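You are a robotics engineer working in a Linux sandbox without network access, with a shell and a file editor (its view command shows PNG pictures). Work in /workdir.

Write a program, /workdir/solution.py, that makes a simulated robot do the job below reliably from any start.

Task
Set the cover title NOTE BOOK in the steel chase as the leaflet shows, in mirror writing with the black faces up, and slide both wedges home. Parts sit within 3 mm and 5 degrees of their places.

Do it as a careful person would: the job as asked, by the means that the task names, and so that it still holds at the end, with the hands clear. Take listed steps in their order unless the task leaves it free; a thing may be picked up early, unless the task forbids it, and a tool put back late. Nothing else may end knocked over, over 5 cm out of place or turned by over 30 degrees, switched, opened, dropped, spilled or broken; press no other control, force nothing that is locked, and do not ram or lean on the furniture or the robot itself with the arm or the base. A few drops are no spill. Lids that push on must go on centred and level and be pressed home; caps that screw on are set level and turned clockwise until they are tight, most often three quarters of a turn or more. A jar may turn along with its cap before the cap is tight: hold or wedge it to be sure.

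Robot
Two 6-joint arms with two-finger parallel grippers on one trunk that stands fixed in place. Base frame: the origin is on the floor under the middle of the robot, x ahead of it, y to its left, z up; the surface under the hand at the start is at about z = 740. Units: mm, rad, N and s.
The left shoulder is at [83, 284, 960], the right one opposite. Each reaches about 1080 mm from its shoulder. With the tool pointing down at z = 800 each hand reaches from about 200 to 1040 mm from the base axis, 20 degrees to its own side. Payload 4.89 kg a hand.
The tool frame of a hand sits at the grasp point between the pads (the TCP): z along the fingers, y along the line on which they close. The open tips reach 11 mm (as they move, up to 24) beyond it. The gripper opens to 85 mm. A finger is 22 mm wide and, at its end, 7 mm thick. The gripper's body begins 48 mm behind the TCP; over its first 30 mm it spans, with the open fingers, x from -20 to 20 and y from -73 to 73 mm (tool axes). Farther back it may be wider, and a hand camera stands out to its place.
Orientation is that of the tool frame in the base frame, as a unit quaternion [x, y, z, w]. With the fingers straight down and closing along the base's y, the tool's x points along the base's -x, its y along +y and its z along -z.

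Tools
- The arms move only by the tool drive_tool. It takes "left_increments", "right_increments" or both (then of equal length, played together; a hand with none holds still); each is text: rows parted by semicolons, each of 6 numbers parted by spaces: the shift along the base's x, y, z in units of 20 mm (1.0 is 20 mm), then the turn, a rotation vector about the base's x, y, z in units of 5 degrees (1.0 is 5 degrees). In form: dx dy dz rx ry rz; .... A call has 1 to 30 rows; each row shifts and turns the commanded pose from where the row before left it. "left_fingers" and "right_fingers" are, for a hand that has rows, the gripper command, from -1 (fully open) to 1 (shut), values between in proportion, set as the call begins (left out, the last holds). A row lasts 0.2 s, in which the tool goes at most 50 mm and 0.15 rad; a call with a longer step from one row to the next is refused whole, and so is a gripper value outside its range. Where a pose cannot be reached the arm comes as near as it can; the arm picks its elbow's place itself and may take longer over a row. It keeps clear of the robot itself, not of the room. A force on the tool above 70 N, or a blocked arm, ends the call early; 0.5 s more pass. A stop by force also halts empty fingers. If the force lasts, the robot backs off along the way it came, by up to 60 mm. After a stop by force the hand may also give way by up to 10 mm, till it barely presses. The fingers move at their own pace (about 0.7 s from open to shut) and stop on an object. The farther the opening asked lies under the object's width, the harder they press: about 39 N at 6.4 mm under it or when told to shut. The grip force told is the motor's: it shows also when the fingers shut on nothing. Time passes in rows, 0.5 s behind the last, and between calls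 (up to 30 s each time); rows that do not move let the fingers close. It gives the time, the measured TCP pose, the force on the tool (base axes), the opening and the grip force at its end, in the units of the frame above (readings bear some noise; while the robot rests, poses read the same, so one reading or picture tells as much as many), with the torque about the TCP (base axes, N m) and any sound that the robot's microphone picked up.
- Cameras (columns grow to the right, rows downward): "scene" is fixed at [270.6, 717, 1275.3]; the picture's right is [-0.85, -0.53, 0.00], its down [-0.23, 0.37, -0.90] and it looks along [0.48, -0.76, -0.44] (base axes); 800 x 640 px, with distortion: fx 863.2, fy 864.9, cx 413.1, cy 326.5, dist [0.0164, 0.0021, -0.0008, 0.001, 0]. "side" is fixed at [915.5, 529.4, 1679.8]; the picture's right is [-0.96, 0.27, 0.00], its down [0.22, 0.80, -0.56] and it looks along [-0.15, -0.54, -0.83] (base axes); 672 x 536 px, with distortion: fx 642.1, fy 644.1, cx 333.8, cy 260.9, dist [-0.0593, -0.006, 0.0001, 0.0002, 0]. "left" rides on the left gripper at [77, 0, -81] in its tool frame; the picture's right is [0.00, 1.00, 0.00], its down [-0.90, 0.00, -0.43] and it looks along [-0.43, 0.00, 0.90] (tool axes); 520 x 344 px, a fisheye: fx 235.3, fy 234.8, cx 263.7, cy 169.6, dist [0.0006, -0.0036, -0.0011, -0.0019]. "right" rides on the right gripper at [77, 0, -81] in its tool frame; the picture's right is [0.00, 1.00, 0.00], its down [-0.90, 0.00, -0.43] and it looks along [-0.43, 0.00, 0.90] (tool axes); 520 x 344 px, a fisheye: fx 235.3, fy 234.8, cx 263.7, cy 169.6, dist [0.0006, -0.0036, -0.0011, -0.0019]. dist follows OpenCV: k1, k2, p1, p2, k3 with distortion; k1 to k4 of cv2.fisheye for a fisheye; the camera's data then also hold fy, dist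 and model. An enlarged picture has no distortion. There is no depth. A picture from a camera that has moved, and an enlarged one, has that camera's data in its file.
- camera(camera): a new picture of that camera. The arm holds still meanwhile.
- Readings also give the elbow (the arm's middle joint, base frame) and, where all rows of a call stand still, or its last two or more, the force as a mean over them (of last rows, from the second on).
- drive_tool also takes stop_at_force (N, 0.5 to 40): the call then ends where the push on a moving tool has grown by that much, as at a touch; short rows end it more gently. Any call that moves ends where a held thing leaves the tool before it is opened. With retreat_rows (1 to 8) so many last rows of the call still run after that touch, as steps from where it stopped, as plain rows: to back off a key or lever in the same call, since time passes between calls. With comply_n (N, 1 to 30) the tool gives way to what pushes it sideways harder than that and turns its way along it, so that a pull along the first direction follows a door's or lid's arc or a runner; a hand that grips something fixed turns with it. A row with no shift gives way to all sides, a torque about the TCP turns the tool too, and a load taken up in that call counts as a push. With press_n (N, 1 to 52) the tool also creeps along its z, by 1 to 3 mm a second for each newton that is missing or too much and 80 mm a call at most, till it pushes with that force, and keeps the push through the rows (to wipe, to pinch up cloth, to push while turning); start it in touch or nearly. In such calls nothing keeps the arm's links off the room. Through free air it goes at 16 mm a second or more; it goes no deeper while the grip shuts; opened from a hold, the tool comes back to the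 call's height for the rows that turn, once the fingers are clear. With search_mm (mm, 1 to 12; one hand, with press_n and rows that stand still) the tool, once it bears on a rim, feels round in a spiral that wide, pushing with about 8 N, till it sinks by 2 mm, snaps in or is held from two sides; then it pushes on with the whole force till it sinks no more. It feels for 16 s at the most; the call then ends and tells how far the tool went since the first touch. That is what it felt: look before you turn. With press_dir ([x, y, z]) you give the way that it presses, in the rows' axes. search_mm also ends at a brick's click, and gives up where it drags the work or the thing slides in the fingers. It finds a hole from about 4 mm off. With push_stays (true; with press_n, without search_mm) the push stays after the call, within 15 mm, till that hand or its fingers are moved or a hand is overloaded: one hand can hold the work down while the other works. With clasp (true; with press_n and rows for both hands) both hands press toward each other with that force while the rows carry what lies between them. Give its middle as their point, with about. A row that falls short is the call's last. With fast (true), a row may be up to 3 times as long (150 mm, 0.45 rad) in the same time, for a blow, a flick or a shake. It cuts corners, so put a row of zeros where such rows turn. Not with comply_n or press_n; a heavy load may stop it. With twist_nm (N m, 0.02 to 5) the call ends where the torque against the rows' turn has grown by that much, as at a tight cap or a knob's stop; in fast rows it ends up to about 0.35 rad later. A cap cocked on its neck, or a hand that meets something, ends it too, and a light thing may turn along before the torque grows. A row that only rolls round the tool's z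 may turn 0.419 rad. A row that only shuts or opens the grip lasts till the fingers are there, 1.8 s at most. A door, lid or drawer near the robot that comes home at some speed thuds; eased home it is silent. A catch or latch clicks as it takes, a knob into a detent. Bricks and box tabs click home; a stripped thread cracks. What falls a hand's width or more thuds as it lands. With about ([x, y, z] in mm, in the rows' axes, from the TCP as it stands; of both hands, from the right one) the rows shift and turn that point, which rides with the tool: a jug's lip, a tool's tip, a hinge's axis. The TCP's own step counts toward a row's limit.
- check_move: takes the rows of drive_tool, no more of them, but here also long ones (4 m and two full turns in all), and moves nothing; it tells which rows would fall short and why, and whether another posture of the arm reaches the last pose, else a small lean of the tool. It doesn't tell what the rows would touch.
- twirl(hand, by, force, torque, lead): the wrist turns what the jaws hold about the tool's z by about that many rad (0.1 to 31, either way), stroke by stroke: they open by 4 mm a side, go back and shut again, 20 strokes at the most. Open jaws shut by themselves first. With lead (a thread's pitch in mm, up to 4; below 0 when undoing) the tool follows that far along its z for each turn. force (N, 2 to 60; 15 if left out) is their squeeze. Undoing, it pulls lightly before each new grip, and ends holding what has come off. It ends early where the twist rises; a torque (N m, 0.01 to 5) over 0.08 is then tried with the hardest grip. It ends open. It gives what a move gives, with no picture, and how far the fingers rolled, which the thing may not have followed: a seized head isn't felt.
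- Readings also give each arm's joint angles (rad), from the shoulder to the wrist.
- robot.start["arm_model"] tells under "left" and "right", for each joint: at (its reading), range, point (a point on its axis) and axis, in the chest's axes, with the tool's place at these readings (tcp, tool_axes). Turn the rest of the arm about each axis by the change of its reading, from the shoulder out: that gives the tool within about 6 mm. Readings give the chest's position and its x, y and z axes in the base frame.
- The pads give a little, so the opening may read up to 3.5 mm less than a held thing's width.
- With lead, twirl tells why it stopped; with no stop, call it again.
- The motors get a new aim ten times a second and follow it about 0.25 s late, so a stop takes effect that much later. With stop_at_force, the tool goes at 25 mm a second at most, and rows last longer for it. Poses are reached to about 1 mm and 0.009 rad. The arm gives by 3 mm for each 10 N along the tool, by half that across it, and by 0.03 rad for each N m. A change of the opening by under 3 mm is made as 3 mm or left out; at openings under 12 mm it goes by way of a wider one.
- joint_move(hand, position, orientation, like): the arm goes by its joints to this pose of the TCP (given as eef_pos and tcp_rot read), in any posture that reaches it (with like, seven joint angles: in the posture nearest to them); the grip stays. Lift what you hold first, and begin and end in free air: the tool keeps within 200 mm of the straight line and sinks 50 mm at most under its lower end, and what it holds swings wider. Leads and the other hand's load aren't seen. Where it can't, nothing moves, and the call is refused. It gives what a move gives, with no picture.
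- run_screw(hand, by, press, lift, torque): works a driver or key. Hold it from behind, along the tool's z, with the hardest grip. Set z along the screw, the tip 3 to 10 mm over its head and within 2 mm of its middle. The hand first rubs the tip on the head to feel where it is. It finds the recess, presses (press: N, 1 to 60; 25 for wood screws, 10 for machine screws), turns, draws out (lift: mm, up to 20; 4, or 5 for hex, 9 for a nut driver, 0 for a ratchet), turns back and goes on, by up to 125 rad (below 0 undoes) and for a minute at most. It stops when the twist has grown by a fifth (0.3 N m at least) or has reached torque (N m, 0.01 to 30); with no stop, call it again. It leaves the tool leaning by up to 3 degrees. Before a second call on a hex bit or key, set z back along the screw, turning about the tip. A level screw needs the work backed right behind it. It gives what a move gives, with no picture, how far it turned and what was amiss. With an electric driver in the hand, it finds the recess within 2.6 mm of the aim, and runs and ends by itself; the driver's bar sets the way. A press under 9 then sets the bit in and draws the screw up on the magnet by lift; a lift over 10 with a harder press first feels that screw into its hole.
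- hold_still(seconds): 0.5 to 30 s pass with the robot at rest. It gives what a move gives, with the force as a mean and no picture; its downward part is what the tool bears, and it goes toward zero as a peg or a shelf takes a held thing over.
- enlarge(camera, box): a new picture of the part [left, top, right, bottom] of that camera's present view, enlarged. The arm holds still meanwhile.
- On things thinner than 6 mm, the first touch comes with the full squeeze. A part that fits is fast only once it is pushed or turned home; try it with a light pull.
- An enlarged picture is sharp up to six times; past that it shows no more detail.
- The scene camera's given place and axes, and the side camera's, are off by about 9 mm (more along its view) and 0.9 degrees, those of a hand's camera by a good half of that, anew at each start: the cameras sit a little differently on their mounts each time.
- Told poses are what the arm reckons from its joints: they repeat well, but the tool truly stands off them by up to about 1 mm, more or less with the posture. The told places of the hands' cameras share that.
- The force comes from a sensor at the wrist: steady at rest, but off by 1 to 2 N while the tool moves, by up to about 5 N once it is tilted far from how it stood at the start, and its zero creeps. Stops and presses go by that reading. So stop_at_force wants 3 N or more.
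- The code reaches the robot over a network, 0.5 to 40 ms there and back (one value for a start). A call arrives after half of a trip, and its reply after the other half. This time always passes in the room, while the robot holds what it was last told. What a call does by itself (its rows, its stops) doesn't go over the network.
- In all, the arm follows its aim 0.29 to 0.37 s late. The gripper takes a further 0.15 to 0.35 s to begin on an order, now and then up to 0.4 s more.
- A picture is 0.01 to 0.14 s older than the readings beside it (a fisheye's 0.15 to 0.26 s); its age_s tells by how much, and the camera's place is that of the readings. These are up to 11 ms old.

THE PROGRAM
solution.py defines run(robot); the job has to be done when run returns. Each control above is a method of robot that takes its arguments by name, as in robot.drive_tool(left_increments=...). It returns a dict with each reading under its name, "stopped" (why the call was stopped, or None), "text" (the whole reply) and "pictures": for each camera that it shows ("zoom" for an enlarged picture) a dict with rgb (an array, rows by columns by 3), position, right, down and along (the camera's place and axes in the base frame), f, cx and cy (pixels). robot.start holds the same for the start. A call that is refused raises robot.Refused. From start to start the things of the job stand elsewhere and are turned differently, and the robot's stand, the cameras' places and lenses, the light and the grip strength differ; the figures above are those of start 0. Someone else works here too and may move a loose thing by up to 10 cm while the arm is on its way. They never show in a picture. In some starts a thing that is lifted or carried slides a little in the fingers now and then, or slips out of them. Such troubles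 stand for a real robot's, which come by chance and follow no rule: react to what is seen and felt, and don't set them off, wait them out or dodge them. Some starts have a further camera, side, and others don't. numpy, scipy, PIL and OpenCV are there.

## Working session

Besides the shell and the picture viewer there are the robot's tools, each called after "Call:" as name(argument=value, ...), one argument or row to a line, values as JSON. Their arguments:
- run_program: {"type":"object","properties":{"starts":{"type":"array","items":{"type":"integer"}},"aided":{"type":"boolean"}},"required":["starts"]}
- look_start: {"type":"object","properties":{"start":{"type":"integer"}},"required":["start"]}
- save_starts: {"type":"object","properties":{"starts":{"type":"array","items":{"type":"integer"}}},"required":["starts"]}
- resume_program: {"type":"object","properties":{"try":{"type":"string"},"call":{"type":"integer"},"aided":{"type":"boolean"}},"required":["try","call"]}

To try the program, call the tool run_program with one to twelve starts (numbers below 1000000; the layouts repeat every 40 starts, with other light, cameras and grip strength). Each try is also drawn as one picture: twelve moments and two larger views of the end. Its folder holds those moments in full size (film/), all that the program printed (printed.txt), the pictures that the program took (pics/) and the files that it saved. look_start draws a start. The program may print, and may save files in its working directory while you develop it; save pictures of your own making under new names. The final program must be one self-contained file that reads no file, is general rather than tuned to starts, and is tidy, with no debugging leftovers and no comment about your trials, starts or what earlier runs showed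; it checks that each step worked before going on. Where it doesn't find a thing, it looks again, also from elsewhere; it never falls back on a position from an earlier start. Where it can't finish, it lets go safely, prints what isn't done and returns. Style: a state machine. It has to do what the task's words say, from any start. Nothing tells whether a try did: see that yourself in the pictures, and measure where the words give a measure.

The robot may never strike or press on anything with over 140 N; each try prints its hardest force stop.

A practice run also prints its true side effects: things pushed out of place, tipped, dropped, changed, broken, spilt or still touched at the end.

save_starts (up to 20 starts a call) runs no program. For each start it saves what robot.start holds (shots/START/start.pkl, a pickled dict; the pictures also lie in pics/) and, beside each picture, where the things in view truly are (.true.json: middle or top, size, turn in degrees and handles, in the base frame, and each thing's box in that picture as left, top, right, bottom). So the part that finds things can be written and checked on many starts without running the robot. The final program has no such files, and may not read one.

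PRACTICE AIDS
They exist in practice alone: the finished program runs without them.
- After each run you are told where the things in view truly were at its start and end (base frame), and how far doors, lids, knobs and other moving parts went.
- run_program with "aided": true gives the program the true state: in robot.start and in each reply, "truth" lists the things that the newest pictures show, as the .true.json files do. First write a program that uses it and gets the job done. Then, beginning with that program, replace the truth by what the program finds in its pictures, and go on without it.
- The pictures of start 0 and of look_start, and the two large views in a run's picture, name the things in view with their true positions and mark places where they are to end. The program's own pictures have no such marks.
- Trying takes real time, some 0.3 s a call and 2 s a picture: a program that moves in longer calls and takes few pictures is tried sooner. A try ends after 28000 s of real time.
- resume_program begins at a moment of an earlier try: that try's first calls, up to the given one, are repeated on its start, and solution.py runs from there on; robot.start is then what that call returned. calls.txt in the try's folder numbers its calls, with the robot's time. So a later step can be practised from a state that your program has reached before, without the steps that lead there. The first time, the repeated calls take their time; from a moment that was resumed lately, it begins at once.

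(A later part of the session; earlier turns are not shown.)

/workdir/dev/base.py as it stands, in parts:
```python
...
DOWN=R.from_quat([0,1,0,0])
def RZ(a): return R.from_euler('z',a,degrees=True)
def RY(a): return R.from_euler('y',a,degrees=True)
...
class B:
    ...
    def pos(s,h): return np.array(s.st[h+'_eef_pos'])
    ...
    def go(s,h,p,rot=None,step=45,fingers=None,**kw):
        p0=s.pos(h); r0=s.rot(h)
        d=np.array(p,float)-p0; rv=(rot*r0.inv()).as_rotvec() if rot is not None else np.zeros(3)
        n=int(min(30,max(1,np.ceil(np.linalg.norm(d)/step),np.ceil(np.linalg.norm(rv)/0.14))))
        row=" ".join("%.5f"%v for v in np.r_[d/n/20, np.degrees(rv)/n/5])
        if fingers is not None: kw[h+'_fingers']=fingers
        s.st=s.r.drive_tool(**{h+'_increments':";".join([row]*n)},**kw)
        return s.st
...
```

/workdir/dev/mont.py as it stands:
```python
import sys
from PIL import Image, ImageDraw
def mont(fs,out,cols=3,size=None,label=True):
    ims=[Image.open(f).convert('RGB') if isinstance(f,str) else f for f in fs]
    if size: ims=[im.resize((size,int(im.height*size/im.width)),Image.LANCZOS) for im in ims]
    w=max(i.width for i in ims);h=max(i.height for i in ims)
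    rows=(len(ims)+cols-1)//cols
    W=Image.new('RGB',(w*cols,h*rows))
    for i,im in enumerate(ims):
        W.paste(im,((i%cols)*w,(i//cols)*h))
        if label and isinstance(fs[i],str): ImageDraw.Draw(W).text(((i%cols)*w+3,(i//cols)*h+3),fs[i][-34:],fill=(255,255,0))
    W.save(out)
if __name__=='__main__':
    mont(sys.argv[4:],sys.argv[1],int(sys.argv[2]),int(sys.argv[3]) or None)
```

```bash
cd /workdir; grep -v -E '^(left_|right_|chest|time|right joints)' runs/007_start0/printed.txt | cut -c1-150 | head -34; python3 dev/mont.py dev/m.png 4 480 runs/007_start0/pics/*zoom.png; for f in runs/007_start0/pics/*zoom.json; do cat $f | cut -c1-300; echo; done; ls runs/007_start0
```

```text
[700, -100, 900] t 2.9 [699.4, -99.7, 900.1] [0.001, 1.0, -0.001, 0.001] F [0.1, -0.9, -0.7] op 85.2 0.1 None
[700, -100, 900] t 3.7 [700.2, -100.8, 900.1] [0.001, 1.0, 0.0, 0.001] F [-0.5, -0.2, 0.1] op 85.2 0.0 None
[700, -100, 900] t 4.5 [699.3, -99.8, 900.1] [0.001, 1.0, -0.001, 0.001] F [-0.2, -0.4, 0.0] op 85.2 0.1 None
[701, -100, 900] t 5.3 [701.7, -99.9, 899.4] [-0.004, 1.0, 0.003, -0.001] F [1.0, -1.1, -0.3] op 85.2 0.0 None
[701, -100, 900] t 6.1 [701.0, -100.0, 900.6] [0.001, 1.0, -0.002, -0.003] F [-1.1, -0.4, 0.0] op 85.2 0.0 None
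[701.5, -100.5, 900] t 7.0 [700.7, -100.3, 899.7] [0.001, 1.0, -0.001, 0.001] F [-0.3, -0.2, -0.1] op 85.2 0.0 None
still t 7.8 [700.7, -100.2, 899.6] [0.001, 1.0, -0.001, 0.001] F [-0.3, -0.3, -0.1] op 85.2 0.0 None
still t 8.6 [700.7, -100.3, 899.6] [0.001, 1.0, -0.001, 0.001] F [-0.3, -0.2, 0.0] op 85.2 0.0 None
still t 9.4 [700.7, -100.2, 899.6] [0.001, 1.0, -0.001, 0.001] F [-0.4, -0.1, -0.1] op 85.2 0.1 None
grip -1 t 14.8 [699.8, -0.7, 900.2] [0.484, 0.875, -0.001, 0.002] F [0.0, -0.4, -0.8] op 85.2 0.0 None
grip 0.3 t 16.5 [699.7, -0.7, 900.2] [0.484, 0.875, -0.001, 0.002] F [0.0, -0.4, -0.6] op 29.5 0.1 None
grip 1 t 17.8 [699.7, -0.7, 900.2] [0.484, 0.875, -0.001, 0.002] F [0.0, -0.4, -0.7] op 0.0 31.5 None
grip 0.8 t 22.1 [699.7, 0.5, 900.2] [-0.276, 0.961, 0.0, 0.0] F [-0.2, -0.7, -1.0] op 7.9 0.0 None
grip 0.6 t 23.4 [699.7, 0.5, 900.2] [-0.276, 0.961, 0.0, 0.0] F [-0.4, -0.9, -1.0] op 16.8 0.1 None
grip 0.4 t 24.6 [699.7, 0.5, 900.2] [-0.276, 0.961, 0.0, 0.0] F [-0.2, -0.9, -0.8] op 25.9 0.0 None
grip 0.2 t 25.8 [699.7, 0.5, 900.2] [-0.276, 0.961, 0.0, 0.0] F [-0.1, -0.9, -0.9] op 34.0 0.2 None
grip 0 t 27.0 [699.7, 0.5, 900.2] [-0.276, 0.961, 0.0, 0.0] F [-0.1, -0.9, -1.2] op 42.8 0.0 None
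grip -0.3 t 28.2 [699.7, 0.5, 900.2] [-0.276, 0.961, 0.0, 0.0] F [-0.3, -1.1, -0.8] op 54.8 0.1 None
grip -0.6 t 29.4 [699.7, 0.5, 900.2] [-0.276, 0.961, 0.0, 0.0] F [-0.2, -0.7, -0.8] op 68.0 0.1 None
board 1 t 36.3 [690.0, -399.1, 775.2] [0.001, 1.0, -0.001, 0.002] F [0.0, -0.8, 0.1] op 0.0 28.6 stopped in row 14 (right hand): the force on the tool
board 0.4 t 42.8 [690.3, -399.5, 775.1] [0.002, 1.0, 0.003, 0.0] F [-0.3, -0.8, 0.7] op 25.9 0.1 stopped in row 15 (right hand): the force on the tool
board 0 t 49.8 [689.6, -399.4, 773.4] [-0.002, 1.0, -0.001, -0.004] F [-0.5, 0.2, 0.3] op 42.8 0.0 stopped in row 16 (right hand): the force on the to
board -1 t 57.5 [690.1, -400.3, 762.4] [-0.002, 1.0, 0.002, 0.0] F [0.5, 0.0, 0.3] op 85.2 0.1 stopped in row 21 (right hand): the force on the tool c
floor t 68.2 [744.9, -158.5, 782.2] [-0.001, 1.0, -0.002, 0.0] F [0.5, -0.2, 0.4] op 0.0 29.4 stopped in row 9 (right hand): the force on the tool cha
stopped in row 9 (right hand): the force on the tool changed by as much as was asked; the commanded pose now lies on the row's line, as far along as t
 t 69.0 [745.1, -159.2, 786.3] [-0.002, 1.0, 0.002, -0.002] F [-0.1, -0.5, -0.2] op 0.0 29.2 None
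 t 69.9 [790.1, -159.0, 785.4] [-0.001, 1.0, 0.0, -0.001] F [-0.1, -1.0, -0.6] op 0.0 30.2 None
push 3 t 72.8 [799.1, -158.7, 785.7] [-0.001, 1.0, 0.0, 0.001] F [-0.8, -1.0, -0.3] op 0.0 30.4 stopped in row 12 (right hand): the force on the tool 
  back t 73.7 [795.1, -158.9, 785.6] [-0.001, 1.0, 0.0, 0.001] F [1.4, -0.6, -0.7] op 0.0 29.5 None
push 5 t 75.6 [799.0, -159.0, 786.3] [-0.001, 1.0, 0.0, 0.001] F [-0.2, -0.7, -0.2] op 0.0 30.1 stopped in row 7 (right hand): the force on the tool c
  back t 76.4 [795.2, -158.9, 786.2] [-0.001, 1.0, 0.0, 0.001] F [0.6, -0.1, -0.1] op 0.0 30.1 None
push 8 t 78.4 [798.8, -159.1, 785.8] [-0.001, 1.0, 0.0, 0.001] F [-1.2, -1.4, -0.6] op 0.0 30.2 stopped in row 8 (right hand): the force on the tool c
  back t 79.2 [795.3, -159.0, 785.9] [-0.001, 1.0, 0.0, 0.001] F [0.7, -0.9, -0.2] op 0.0 29.9 None
push 12 t 81.7 [799.3, -158.8, 786.2] [0.0, 1.0, 0.002, -0.002] F [-0.9, -1.4, 0.3] op 0.0 29.9 stopped in row 9 (right hand): the force on the tool c
{"position": [270.6, 717.0, 1275.3], "right": [-0.8471, -0.5314, 0.0], "down": [-0.2323, 0.3703, -0.8994], "along": [0.4779, -0.7619, -0.4372], "f": 2303.8, "cx": 355.1, "cy": 507.3, "age_s": 0.041}

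{"position": [658.9, 64.6, 981.9], "right": [0.8461, 0.5329, -0.0013], "down": [0.4807, -0.7622, 0.4336], "along": [0.2301, -0.3675, -0.9011], "f": 269.3, "cx": 269.5, "cy": 210.4, "age_s": 0.2}

{"position": [270.6, 717.0, 1275.3], "right": [-0.8471, -0.5314, 0.0], "down": [-0.2323, 0.3703, -0.8994], "along": [0.4779, -0.7619, -0.4372], "f": 2303.8, "cx": 355.1, "cy": 507.3, "age_s": 0.048}

{"position": [658.9, 64.6, 981.8], "right": [0.8461, 0.533, -0.0013], "down": [0.4808, -0.7622, 0.4335], "along": [0.2301, -0.3675, -0.9011], "f": 269.3, "cx": 269.5, "cy": 210.4, "age_s": 0.184}

{"position": [270.6, 717.0, 1275.3], "right": [-0.8471, -0.5314, 0.0], "down": [-0.2323, 0.3703, -0.8994], "along": [0.4779, -0.7619, -0.4372], "f": 2303.8, "cx": 355.1, "cy": 507.3, "age_s": 0.031}

{"position": [658.9, 64.6, 981.8], "right": [0.8461, 0.533, -0.0014], "down": [0.4808, -0.7622, 0.4335], "along": [0.2301, -0.3675, -0.9011], "f": 269.3, "cx": 269.5, "cy": 210.4, "age_s": 0.19}

{"position": [270.6, 717.0, 1275.3], "right": [-0.8471, -0.5314, 0.0], "down": [-0.2323, 0.3703, -0.8994], "along": [0.4779, -0.7619, -0.4372], "f": 2303.8, "cx": 355.1, "cy": 507.3, "age_s": 0.05}

{"position": [634.7, -40.5, 982.1], "right": [-0.5322, 0.8466, -0.0006], "down": [0.7644, 0.4808, 0.4296], "along": [0.364, 0.2283, -0.903], "f": 140.8, "cx": 301.8, "cy": 301.8, "age_s": 0.176}

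calls.txt
film
film.png
log.pkl
pics
printed.txt
solution.py
```

View /workdir/dev/m.png

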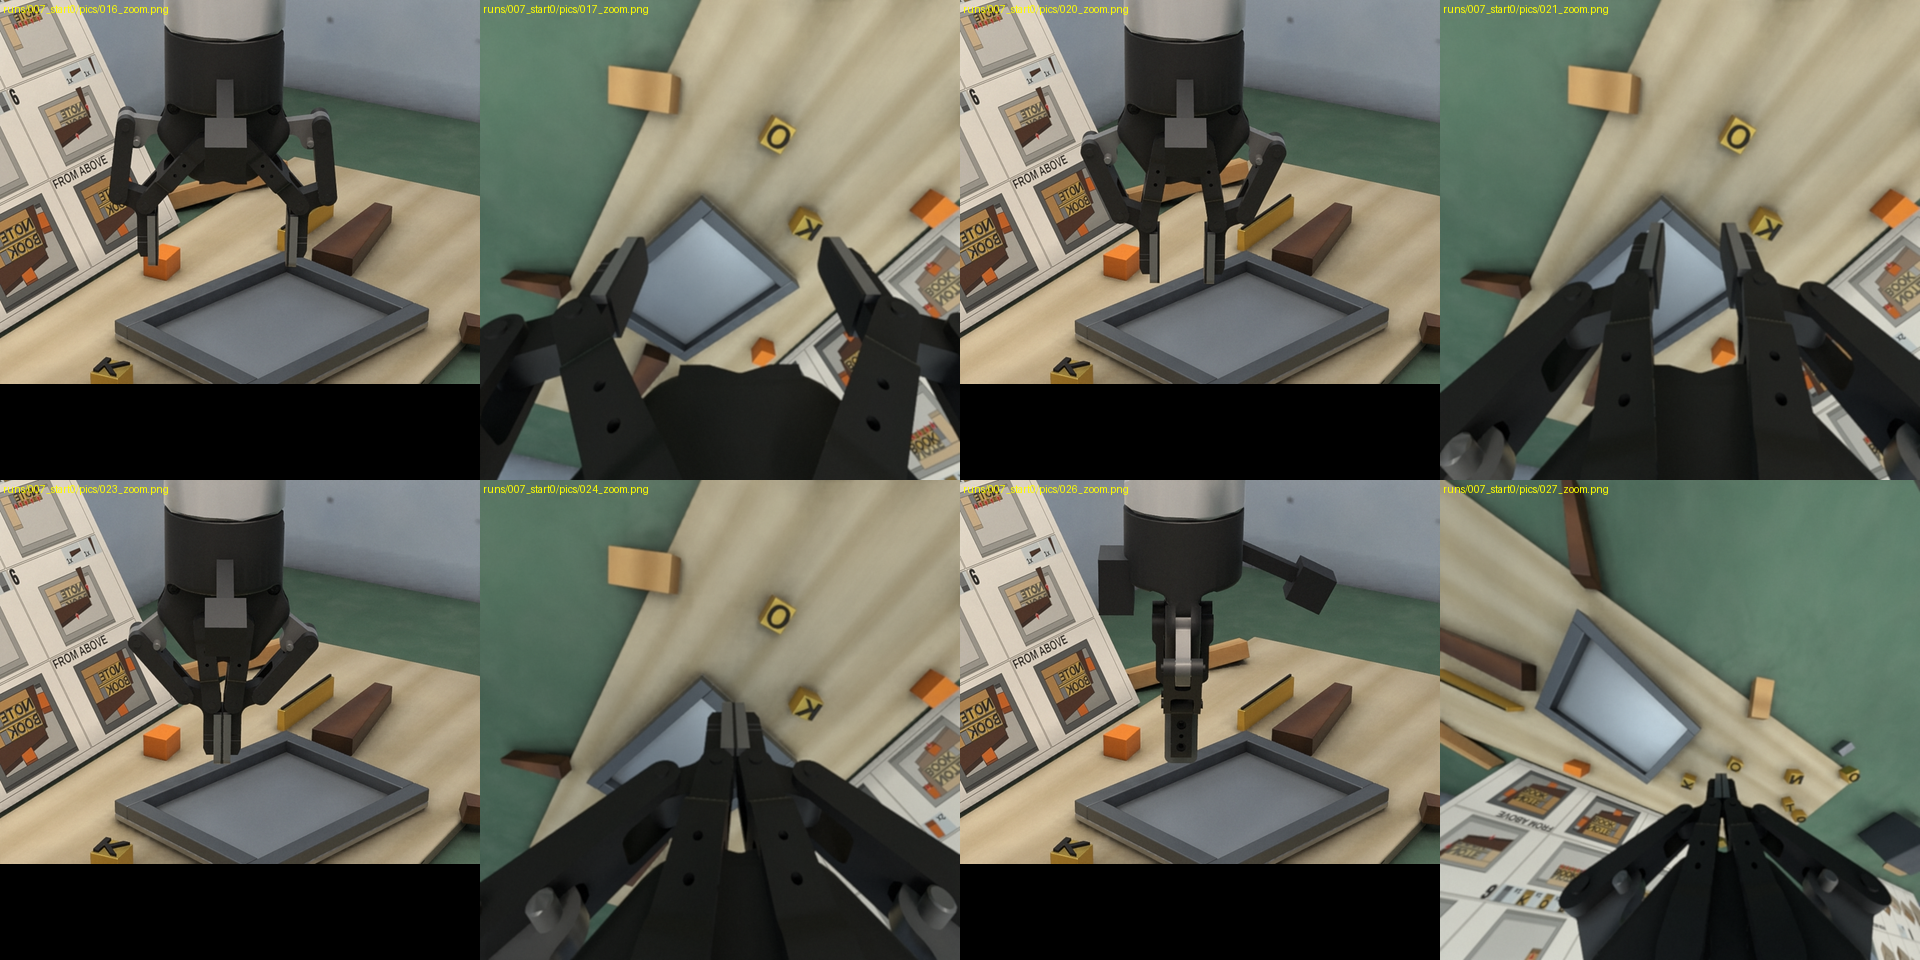

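```bash
cd /workdir
cat > dev/collect.py <<'EOF'
def ik_ok(h,p,rot):
    M=rot.as_matrix(); z=M[:,2]; s=-1 if h=='right' else 1
    w=np.array(p,float)-242*z-[60,420*s,960]
    q1=np.arctan2(w[1],w[0])+s*np.arcsin(134/np.hypot(*w[:2]))
    n=np.array([-np.sin(q1),np.cos(q1),0]); a=np.cross(z,n); a/=np.linalg.norm(a)
    w1=w-100*a+s*134*n
    return np.linalg.norm(w1)<800
def look(b,h,P,psi,H,ang,half,tag):
    rot=RZ(psi)*DOWN
    f=RZ(psi).apply([1,0,0])
    cam=np.array(P)+[0,0,H]-f*H*np.tan(np.radians(ang))
    tcp=cam+f*77-[0,0,81]
    s=-1 if h=='right' else 1
    base=np.array([60,420*s,tcp[2]])
    while not ik_ok(h,tcp,rot): tcp+=(base-tcp)/np.linalg.norm(base-tcp)*10
    b.go(h,tcp,rot)
    if np.linalg.norm(b.pos(h)-tcp)>5: b.go(h,tcp,rot)
    c=b.pos(h)+b.rot(h).apply([77,0,-81]); d=b.rot(h).inv().apply(np.array(P)-c)
    x,y,z=d[1],d@[-.9028,0,-.43],d@[-.43,0,.9028]; r=np.hypot(x,y); th=np.arctan2(r,z)
    u,v=264+235*th*x/r,170+235*th*y/r; w=235*half/np.linalg.norm(d)
    p=b.zoom(h,[max(0,u-w),max(0,v-w),min(519,u+w),min(343,v+w)],tag); p['target']=P
def run(robot):
    b=B(robot); things={}
    def note(tr):
        for t in tr or []: things[(t['name'],tuple(t['centre']))]=t
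    note(robot.start.get('truth'))
    b.go('left',[560,440,1080],DOWN)
    for i,y in enumerate((0,-270,-540)):
        for x,t in ((617,0),(800,15))[::1 if i%2==0 else -1]:
            b.go('right',[x,y,1040],RY(-t)*DOWN); note(b.zoom('right',[140,10,390,215],'survey')['truth'])
    b.go('right',[560,-480,1080],DOWN)
    for x,t in ((617,0),(800,15)):
        b.go('left',[x,250,1040],RY(-t)*DOWN); note(b.zoom('left',[140,10,390,215],'survey')['truth'])
    T=list(things.values())
    ch=[t for t in T if 'chase' in t['name']][0]['centre']
    for h in ('left','right'):
        s=-1 if h=='right' else 1
        for psi,H in ((0,330),(80,260),(0,230),(-80,260)):
            look(b,h,ch,psi*s,H,12,115,'calib')
        mine=[t for t in T if 'chase' not in t['name'] and (np.hypot(t['centre'][0]-60,t['centre'][1]+420)<860)==(h=='right')]
        mine.sort(key=lambda t:t['centre'][1]*s)
        k=1
        for t in mine:
            if t['tilt']==0 and np.random.rand()<0.55: continue
            L=max(t['size'])
            for psi in (-45*k,45*k):
                look(b,h,t['centre'],psi,170 if L<70 else 200,20 if L<70 else 15,L/2+30,t['name'])
            k=-k
        b.go(h,b.pos(h)+[-40,0,120]); b.go(h,[560,460*s,1080],DOWN)
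    pickle.dump({'things':T,'pics':b.log},open('log.pkl','wb'))
EOF
cat dev/base.py dev/collect.py > solution.py
```

```text
(no output)
```

Call:
run_program(
  starts=[0,25,27,29,34,13],
  aided=true,
)

```text
start 0: the program ran to its end; ended at 84 s after 66 calls; force stops 0; side effects: none; picture: runs/008_start0/film.png
truly, at the start (base frame, mm): steel chase middle [745.0, -159.0, 761.0], turned 76.0 degrees; long beech bar middle [942.0, -414.0, 759.0], turned -126.0 degrees; short beech block middle [602.0, 18.0, 759.0], turned 113.0 degrees; lead spacer middle [582.0, 215.0, 749.0], turned 80.0 degrees; brass letter e middle [954.0, 164.0, 749.0], turned -64.0 degrees; brass letter t middle [740.0, 212.0, 764.0], turned 137.0 degrees; brass letter o middle [754.0, 262.0, 764.0], turned 32.0 degrees; brass letter n middle [679.0, 168.0, 764.0], turned 118.0 degrees; lead spacer middle [859.0, 170.0, 761.0], turned -90.0 degrees; brass letter k middle [802.0, -12.0, 764.0], turned 8.0 degrees; brass letter o middle [719.0, 48.0, 764.0], turned -177.0 degrees; brass letter o middle [615.0, 263.0, 764.0], turned -25.0 degrees; brass letter b middle [805.0, 252.0, 764.0], turned 117.0 degrees; brass line rule middle [821.0, -360.0, 764.0], turned -90.0 degrees; short tapered stick middle [579.0, -257.0, 755.0], turned -60.0 degrees; long tapered stick middle [760.0, -360.0, 761.0], turned -90.0 degrees
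truly, at the end (base frame, mm): steel chase middle [745.0, -159.0, 761.0], turned 76.0 degrees; long beech bar middle [942.0, -414.0, 759.0], turned -126.0 degrees; short beech block middle [602.0, 18.0, 759.0], turned 113.0 degrees; lead spacer middle [582.0, 215.0, 749.0], turned 80.0 degrees; brass letter e middle [954.0, 164.0, 749.0], turned -64.0 degrees; brass letter t middle [740.0, 212.0, 764.0], turned 137.0 degrees; brass letter o middle [754.0, 262.0, 764.0], turned 32.0 degrees; brass letter n middle [679.0, 168.0, 764.0], turned 118.0 degrees; lead spacer middle [859.0, 170.0, 761.0], turned -90.0 degrees; brass letter k middle [802.0, -12.0, 764.0], turned 8.0 degrees; brass letter o middle [719.0, 48.0, 764.0], turned -177.0 degrees; brass letter o middle [615.0, 263.0, 764.0], turned -25.0 degrees; brass letter b middle [805.0, 252.0, 764.0], turned 117.0 degrees; brass line rule middle [821.0, -360.0, 764.0], turned -90.0 degrees; short tapered stick middle [579.0, -257.0, 755.0], turned -60.0 degrees; long tapered stick middle [760.0, -360.0, 761.0], turned -90.0 degrees

start 25: the program ran to its end; ended at 97 s after 74 calls; force stops 0; side effects: none; picture: runs/008_start25/film.png
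truly, at the start (base frame, mm): steel chase middle [631.0, -70.0, 761.0], turned -90.0 degrees; long beech bar middle [764.0, -390.0, 761.0], turned 96.0 degrees; short beech block middle [501.0, -191.0, 758.0], turned -51.0 degrees; lead spacer middle [490.0, 278.0, 748.0], turned 71.0 degrees; brass letter e middle [810.0, 220.0, 764.0], turned 25.0 degrees; brass letter t middle [621.0, -202.0, 764.0], turned 156.0 degrees; brass letter o middle [701.0, 199.0, 764.0], turned 75.0 degrees; brass letter n middle [572.0, 278.0, 764.0], turned -39.0 degrees; lead spacer middle [757.0, 235.0, 761.0], turned -7.0 degrees; brass letter k middle [793.0, 40.0, 764.0], turned -12.0 degrees; brass letter o middle [752.0, 305.0, 764.0], turned 24.0 degrees; brass letter o middle [492.0, 141.0, 752.0], turned 1.0 degrees; brass letter b middle [768.0, 160.0, 764.0], turned 179.0 degrees; brass line rule middle [860.0, -382.0, 744.0], turned 75.0 degrees; short tapered stick middle [514.0, -335.0, 761.0], turned -1.0 degrees; long tapered stick middle [621.0, -317.0, 761.0], turned 158.0 degrees
truly, at the end (base frame, mm): steel chase middle [631.0, -70.0, 761.0], turned -90.0 degrees; long beech bar middle [764.0, -390.0, 761.0], turned 96.0 degrees; short beech block middle [501.0, -191.0, 758.0], turned -51.0 degrees; lead spacer middle [490.0, 278.0, 748.0], turned 71.0 degrees; brass letter e middle [810.0, 220.0, 764.0], turned 25.0 degrees; brass letter t middle [621.0, -202.0, 764.0], turned 156.0 degrees; brass letter o middle [701.0, 199.0, 764.0], turned 75.0 degrees; brass letter n middle [572.0, 278.0, 764.0], turned -39.0 degrees; lead spacer middle [757.0, 235.0, 761.0], turned -7.0 degrees; brass letter k middle [793.0, 40.0, 764.0], turned -12.0 degrees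; brass letter o middle [752.0, 305.0, 764.0], turned 24.0 degrees; brass letter o middle [492.0, 141.0, 752.0], turned 1.0 degrees; brass letter b middle [768.0, 160.0, 764.0], turned 179.0 degrees; brass line rule middle [860.0, -382.0, 744.0], turned 75.0 degrees; short tapered stick middle [514.0, -335.0, 761.0], turned -1.0 degrees; long tapered stick middle [621.0, -317.0, 761.0], turned 158.0 degrees

start 27: the program ran to its end; ended at 88 s after 66 calls; force stops 0; side effects: none; picture: runs/008_start27/film.png
truly, at the start (base frame, mm): steel chase middle [631.0, -170.0, 761.0], turned -90.0 degrees; long beech bar middle [820.0, -459.0, 761.0], turned 32.0 degrees; short beech block middle [488.0, -245.0, 755.0], turned -4.0 degrees; lead spacer middle [472.0, 131.0, 749.0], turned 133.0 degrees; brass letter e middle [766.0, 190.0, 764.0], turned -164.0 degrees; brass letter t middle [640.0, 199.0, 764.0], turned 45.0 degrees; brass letter o middle [701.0, 199.0, 764.0], turned -82.0 degrees; brass letter n middle [473.0, -9.0, 752.0], turned -46.0 degrees; lead spacer middle [631.0, 49.0, 761.0], turned 148.0 degrees; brass letter k middle [787.0, -51.0, 764.0], turned 115.0 degrees; brass letter o middle [771.0, 122.0, 764.0], turned 129.0 degrees; brass letter o middle [485.0, 177.0, 751.0], turned 169.0 degrees; brass letter b middle [634.0, 122.0, 764.0], turned 98.0 degrees; brass line rule middle [721.0, -410.0, 764.0], turned -90.0 degrees; short tapered stick middle [509.0, -413.0, 761.0], turned 134.0 degrees; long tapered stick middle [661.0, -410.0, 761.0], turned -90.0 degrees
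truly, at the end (base frame, mm): steel chase middle [631.0, -170.0, 761.0], turned -90.0 degrees; long beech bar middle [820.0, -459.0, 761.0], turned 32.0 degrees; short beech block middle [488.0, -245.0, 755.0], turned -4.0 degrees; lead spacer middle [472.0, 131.0, 749.0], turned 133.0 degrees; brass letter e middle [766.0, 190.0, 764.0], turned -164.0 degrees; brass letter t middle [640.0, 199.0, 764.0], turned 45.0 degrees; brass letter o middle [701.0, 199.0, 764.0], turned -82.0 degrees; brass letter n middle [473.0, -9.0, 752.0], turned -46.0 degrees; lead spacer middle [631.0, 49.0, 761.0], turned 148.0 degrees; brass letter k middle [787.0, -51.0, 764.0], turned 115.0 degrees; brass letter o middle [771.0, 122.0, 764.0], turned 129.0 degrees; brass letter o middle [485.0, 177.0, 751.0], turned 169.0 degrees; brass letter b middle [634.0, 122.0, 764.0], turned 98.0 degrees; brass line rule middle [721.0, -410.0, 764.0], turned -90.0 degrees; short tapered stick middle [509.0, -413.0, 761.0], turned 134.0 degrees; long tapered stick middle [661.0, -410.0, 761.0], turned -90.0 degrees

start 29: the program ran to its end; ended at 100 s after 74 calls; force stops 0; side effects: none; picture: runs/008_start29/film.png
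truly, at the start (base frame, mm): steel chase middle [681.0, -220.0, 761.0], turned -90.0 degrees; long beech bar middle [865.0, -497.0, 761.0], turned -171.0 degrees; short beech block middle [536.0, -489.0, 755.0], turned -153.0 degrees; lead spacer middle [582.0, 59.0, 761.0], turned -86.0 degrees; brass letter e middle [786.0, 145.0, 764.0], turned -17.0 degrees; brass letter t middle [696.0, 146.0, 764.0], turned 162.0 degrees; brass letter o middle [810.0, 89.0, 764.0], turned 143.0 degrees; brass letter n middle [535.0, -76.0, 752.0], turned -53.0 degrees; lead spacer middle [707.0, -27.0, 761.0], turned -5.0 degrees; brass letter k middle [868.0, -91.0, 764.0], turned 82.0 degrees; brass letter o middle [743.0, 106.0, 764.0], turned -123.0 degrees; brass letter o middle [588.0, 117.0, 764.0], turned -91.0 degrees; brass letter b middle [791.0, 31.0, 764.0], turned 116.0 degrees; brass line rule middle [771.0, -460.0, 764.0], turned -90.0 degrees; short tapered stick middle [532.0, -205.0, 744.0], turned -79.0 degrees; long tapered stick middle [685.0, -553.0, 761.0], turned -159.0 degrees
truly, at the end (base frame, mm): steel chase middle [681.0, -220.0, 761.0], turned -90.0 degrees; long beech bar middle [865.0, -497.0, 761.0], turned -171.0 degrees; short beech block middle [536.0, -489.0, 755.0], turned -153.0 degrees; lead spacer middle [582.0, 59.0, 761.0], turned -86.0 degrees; brass letter e middle [786.0, 145.0, 764.0], turned -17.0 degrees; brass letter t middle [696.0, 146.0, 764.0], turned 162.0 degrees; brass letter o middle [810.0, 89.0, 764.0], turned 143.0 degrees; brass letter n middle [535.0, -76.0, 752.0], turned -53.0 degrees; lead spacer middle [707.0, -27.0, 761.0], turned -5.0 degrees; brass letter k middle [868.0, -91.0, 764.0], turned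 82.0 degrees; brass letter o middle [743.0, 106.0, 764.0], turned -123.0 degrees; brass letter o middle [588.0, 117.0, 764.0], turned -91.0 degrees; brass letter b middle [791.0, 31.0, 764.0], turned 116.0 degrees; brass line rule middle [771.0, -460.0, 764.0], turned -90.0 degrees; short tapered stick middle [532.0, -205.0, 744.0], turned -79.0 degrees; long tapered stick middle [685.0, -553.0, 761.0], turned -159.0 degrees

start 34: the program ran to its end; ended at 98 s after 74 calls; force stops 0; side effects: none; picture: runs/008_start34/film.png
truly, at the start (base frame, mm): steel chase middle [640.0, -108.0, 761.0], turned -89.0 degrees; long beech bar middle [809.0, -357.0, 761.0], turned -164.0 degrees; short beech block middle [518.0, -317.0, 761.0], turned -145.0 degrees; lead spacer middle [487.0, 1.0, 753.0], turned 114.0 degrees; brass letter e middle [769.0, 303.0, 764.0], turned 108.0 degrees; brass letter t middle [649.0, 188.0, 764.0], turned 16.0 degrees; brass letter o middle [754.0, 174.0, 764.0], turned 124.0 degrees; brass letter n middle [516.0, 135.0, 764.0], turned -48.0 degrees; lead spacer middle [796.0, 237.0, 761.0], turned 52.0 degrees; brass letter k middle [713.0, 120.0, 764.0], turned -19.0 degrees; brass letter o middle [660.0, 278.0, 764.0], turned -32.0 degrees; brass letter o middle [571.0, 125.0, 764.0], turned 114.0 degrees; brass letter b middle [728.0, 231.0, 764.0], turned -15.0 degrees; brass line rule middle [663.0, -419.0, 764.0], turned 151.0 degrees; short tapered stick middle [485.0, -171.0, 750.0], turned 94.0 degrees; long tapered stick middle [661.0, -310.0, 761.0], turned -90.0 degrees
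truly, at the end (base frame, mm): steel chase middle [640.0, -108.0, 761.0], turned -89.0 degrees; long beech bar middle [809.0, -357.0, 761.0], turned -164.0 degrees; short beech block middle [518.0, -317.0, 761.0], turned -145.0 degrees; lead spacer middle [487.0, 1.0, 753.0], turned 114.0 degrees; brass letter e middle [769.0, 303.0, 764.0], turned 108.0 degrees; brass letter t middle [649.0, 188.0, 764.0], turned 16.0 degrees; brass letter o middle [754.0, 174.0, 764.0], turned 124.0 degrees; brass letter n middle [516.0, 135.0, 764.0], turned -48.0 degrees; lead spacer middle [796.0, 237.0, 761.0], turned 52.0 degrees; brass letter k middle [713.0, 120.0, 764.0], turned -19.0 degrees; brass letter o middle [660.0, 278.0, 764.0], turned -32.0 degrees; brass letter o middle [571.0, 125.0, 764.0], turned 114.0 degrees; brass letter b middle [728.0, 231.0, 764.0], turned -15.0 degrees; brass line rule middle [663.0, -419.0, 764.0], turned 151.0 degrees; short tapered stick middle [485.0, -171.0, 750.0], turned 94.0 degrees; long tapered stick middle [661.0, -310.0, 761.0], turned -90.0 degrees

start 13: the program ran to its end; ended at 85 s after 66 calls; force stops 0; side effects: none; picture: runs/008_start13/film.png
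truly, at the start (base frame, mm): steel chase middle [631.0, -170.0, 761.0], turned -90.0 degrees; long beech bar middle [835.0, -466.0, 760.0], turned 6.0 degrees; short beech block middle [496.0, -286.0, 757.0], turned 104.0 degrees; lead spacer middle [573.0, 2.0, 761.0], turned 131.0 degrees; brass letter e middle [861.0, 97.0, 753.0], turned -102.0 degrees; brass letter t middle [678.0, 154.0, 764.0], turned -156.0 degrees; brass letter o middle [642.0, 76.0, 764.0], turned 156.0 degrees; brass letter n middle [496.0, -16.0, 757.0], turned 172.0 degrees; lead spacer middle [796.0, 131.0, 761.0], turned 179.0 degrees; brass letter k middle [793.0, -70.0, 764.0], turned 10.0 degrees; brass letter o middle [614.0, 178.0, 764.0], turned 163.0 degrees; brass letter o middle [487.0, -78.0, 752.0], turned -123.0 degrees; brass letter b middle [733.0, 107.0, 764.0], turned 178.0 degrees; brass line rule middle [765.0, -513.0, 764.0], turned -15.0 degrees; short tapered stick middle [527.0, -346.0, 761.0], turned -122.0 degrees; long tapered stick middle [639.0, -519.0, 761.0], turned -137.0 degrees
truly, at the end (base frame, mm): steel chase middle [631.0, -170.0, 761.0], turned -90.0 degrees; long beech bar middle [835.0, -466.0, 760.0], turned 6.0 degrees; short beech block middle [496.0, -286.0, 757.0], turned 104.0 degrees; lead spacer middle [573.0, 2.0, 761.0], turned 131.0 degrees; brass letter e middle [861.0, 97.0, 753.0], turned -102.0 degrees; brass letter t middle [678.0, 154.0, 764.0], turned -156.0 degrees; brass letter o middle [642.0, 76.0, 764.0], turned 156.0 degrees; brass letter n middle [496.0, -16.0, 757.0], turned 172.0 degrees; lead spacer middle [796.0, 131.0, 761.0], turned 179.0 degrees; brass letter k middle [793.0, -70.0, 764.0], turned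 10.0 degrees; brass letter o middle [614.0, 178.0, 764.0], turned 163.0 degrees; brass letter o middle [487.0, -78.0, 752.0], turned -123.0 degrees; brass letter b middle [733.0, 107.0, 764.0], turned 178.0 degrees; brass line rule middle [765.0, -513.0, 764.0], turned -15.0 degrees; short tapered stick middle [527.0, -346.0, 761.0], turned -122.0 degrees; long tapered stick middle [639.0, -519.0, 761.0], turned -137.0 degrees
```

```bash
cd /workdir; ls runs; df -h . | tail -1; du -sh runs
```

```text
003_start0
004_start0
005_start0
006_start0
007_start0
008_start0
008_start13
008_start25
008_start27
008_start29
008_start34
/dev/vda        252G  1.9G   80G   3% /
287M	runs
```

```bash
cd /workdir; cat > dev/data.py <<'EOF'
import pickle,glob,numpy as np,sys
sys.path.insert(0,'/workdir/dev')
from PIL import Image
from mont import mont
def load(s):
    f=sorted(glob.glob(f'/workdir/data/{s}.pkl'))[-1]
    return pickle.load(open(f,'rb'))
def show(arrs,cols=4,size=None,out='/workdir/dev/m.png'):
    mont([Image.fromarray(np.ascontiguousarray(a)) for a in arrs],out,cols,size)
EOF
mkdir -p data; for s in 0 25 27 29 34 13; do mv runs/008_start$s/log.pkl data/$s.pkl; done
cd dev; python3 -c "
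from data import *
d=load(29)
a=[p['rgb'] for p in d['pics'] if p['tag']=='survey']
a+=[p['rgb'] for p in d['pics'] if p['tag']=='calib'][4:]
a+=[p['rgb'] for p in d['pics'] if p['tag'] in('short tapered stick','short beech block')]
show(a,4,400)
"
```

```text
(no output)
```

View /workdir/dev/m.png

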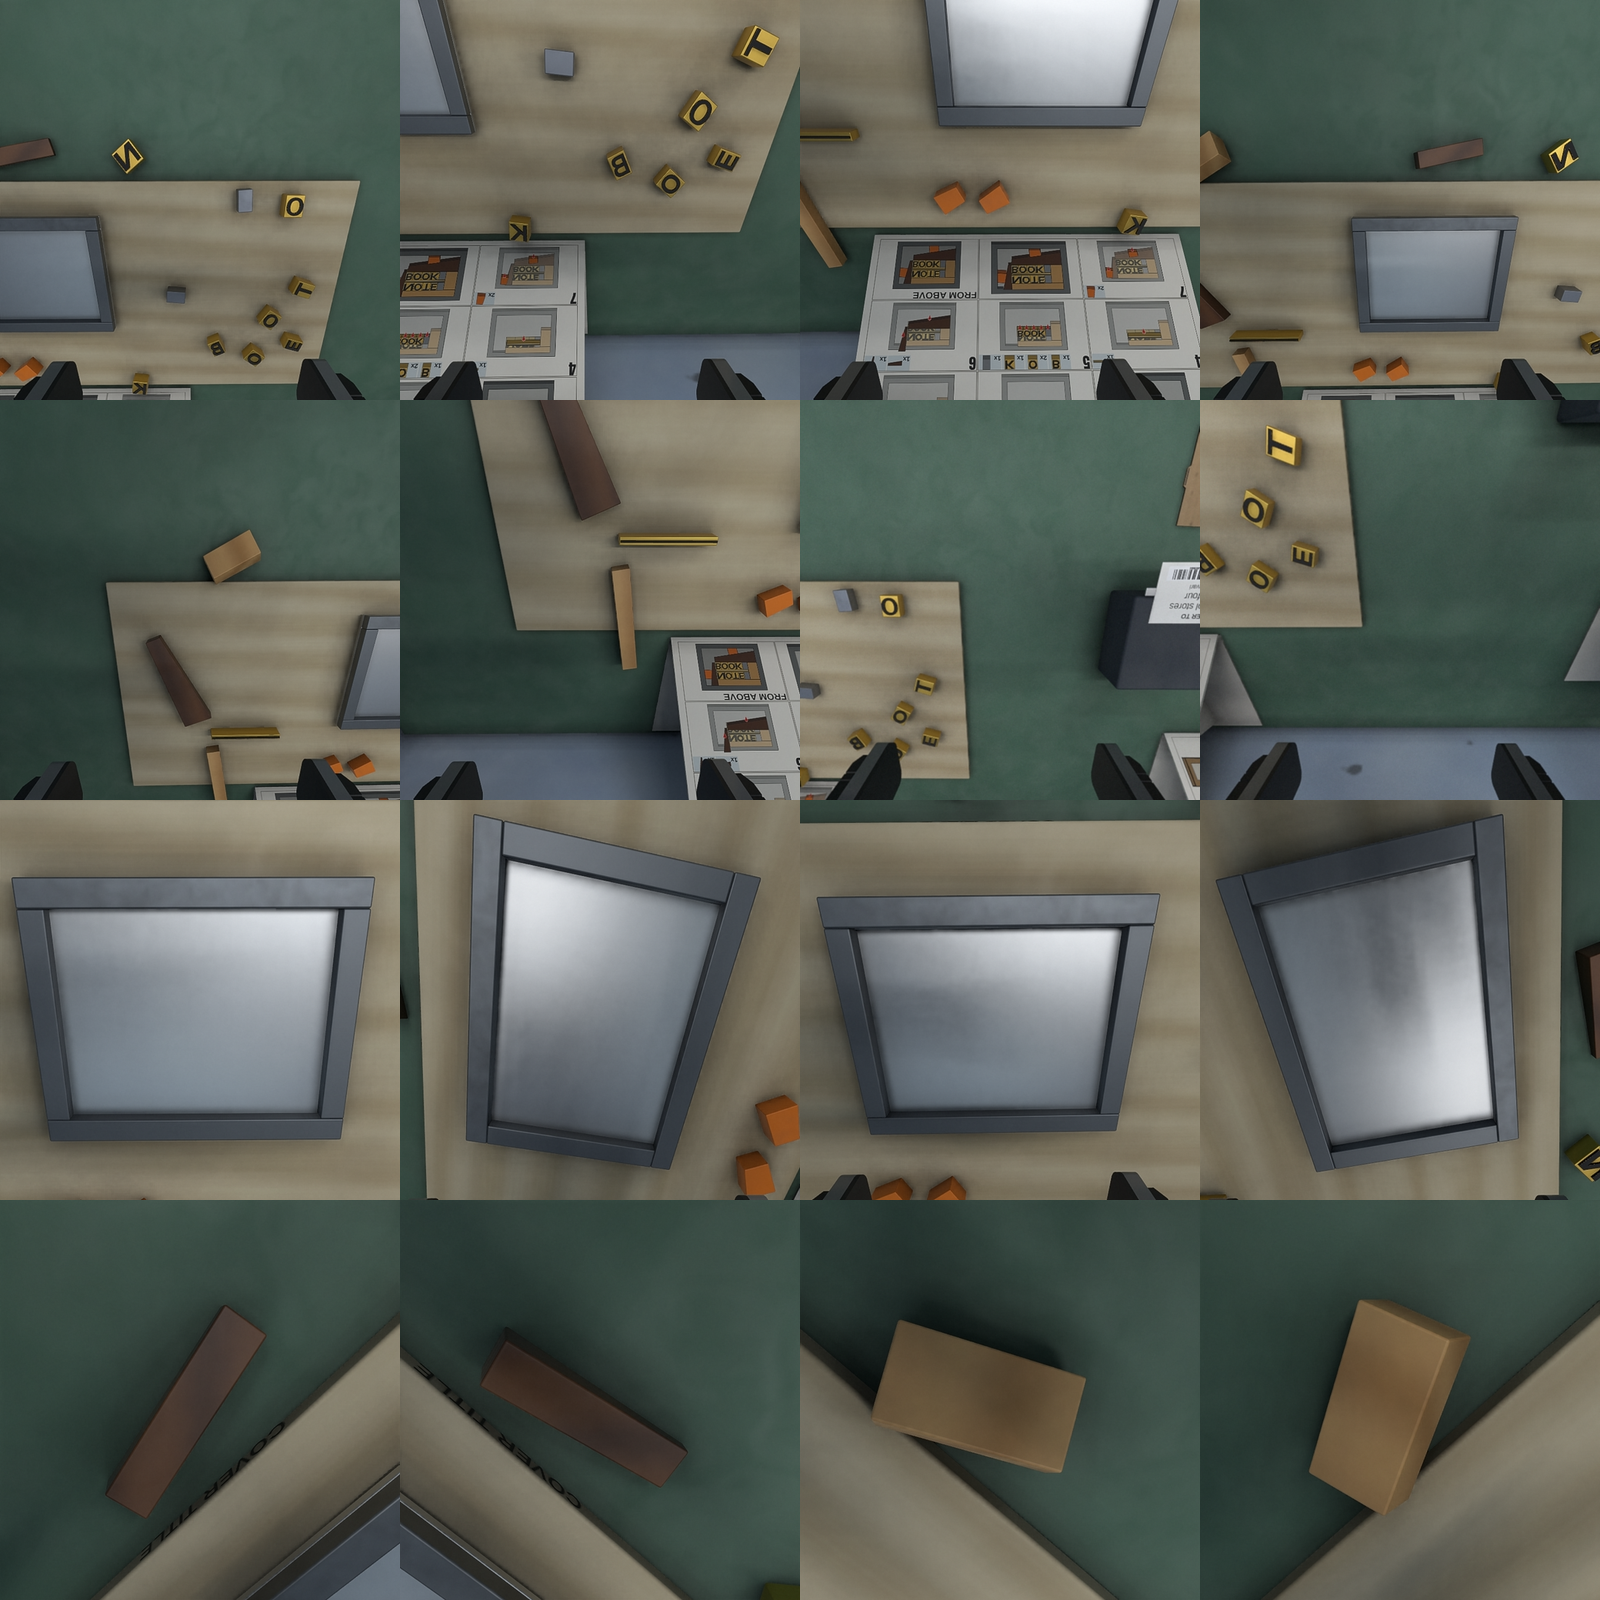

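```bash
cd /workdir/dev; python3 -c "
from data import *
a=[]
for s in (0,25,27,34,13):
    d=load(s)
    tl={tuple(t['centre']):t['tilt'] for t in d['things']}
    a+=[p['rgb'] for p in d['pics'] if ('brass' in p['tag'] or 'lead' in p['tag']) and tl[tuple(p['target'])]>0]
d=load(25)
a+=[p['rgb'] for p in d['pics'] if ('brass' in p['tag'] or 'lead' in p['tag'] or 'bar' in p['tag'])][:8]
show(a[:24],6,280)
"
```

```text
(no output)
```

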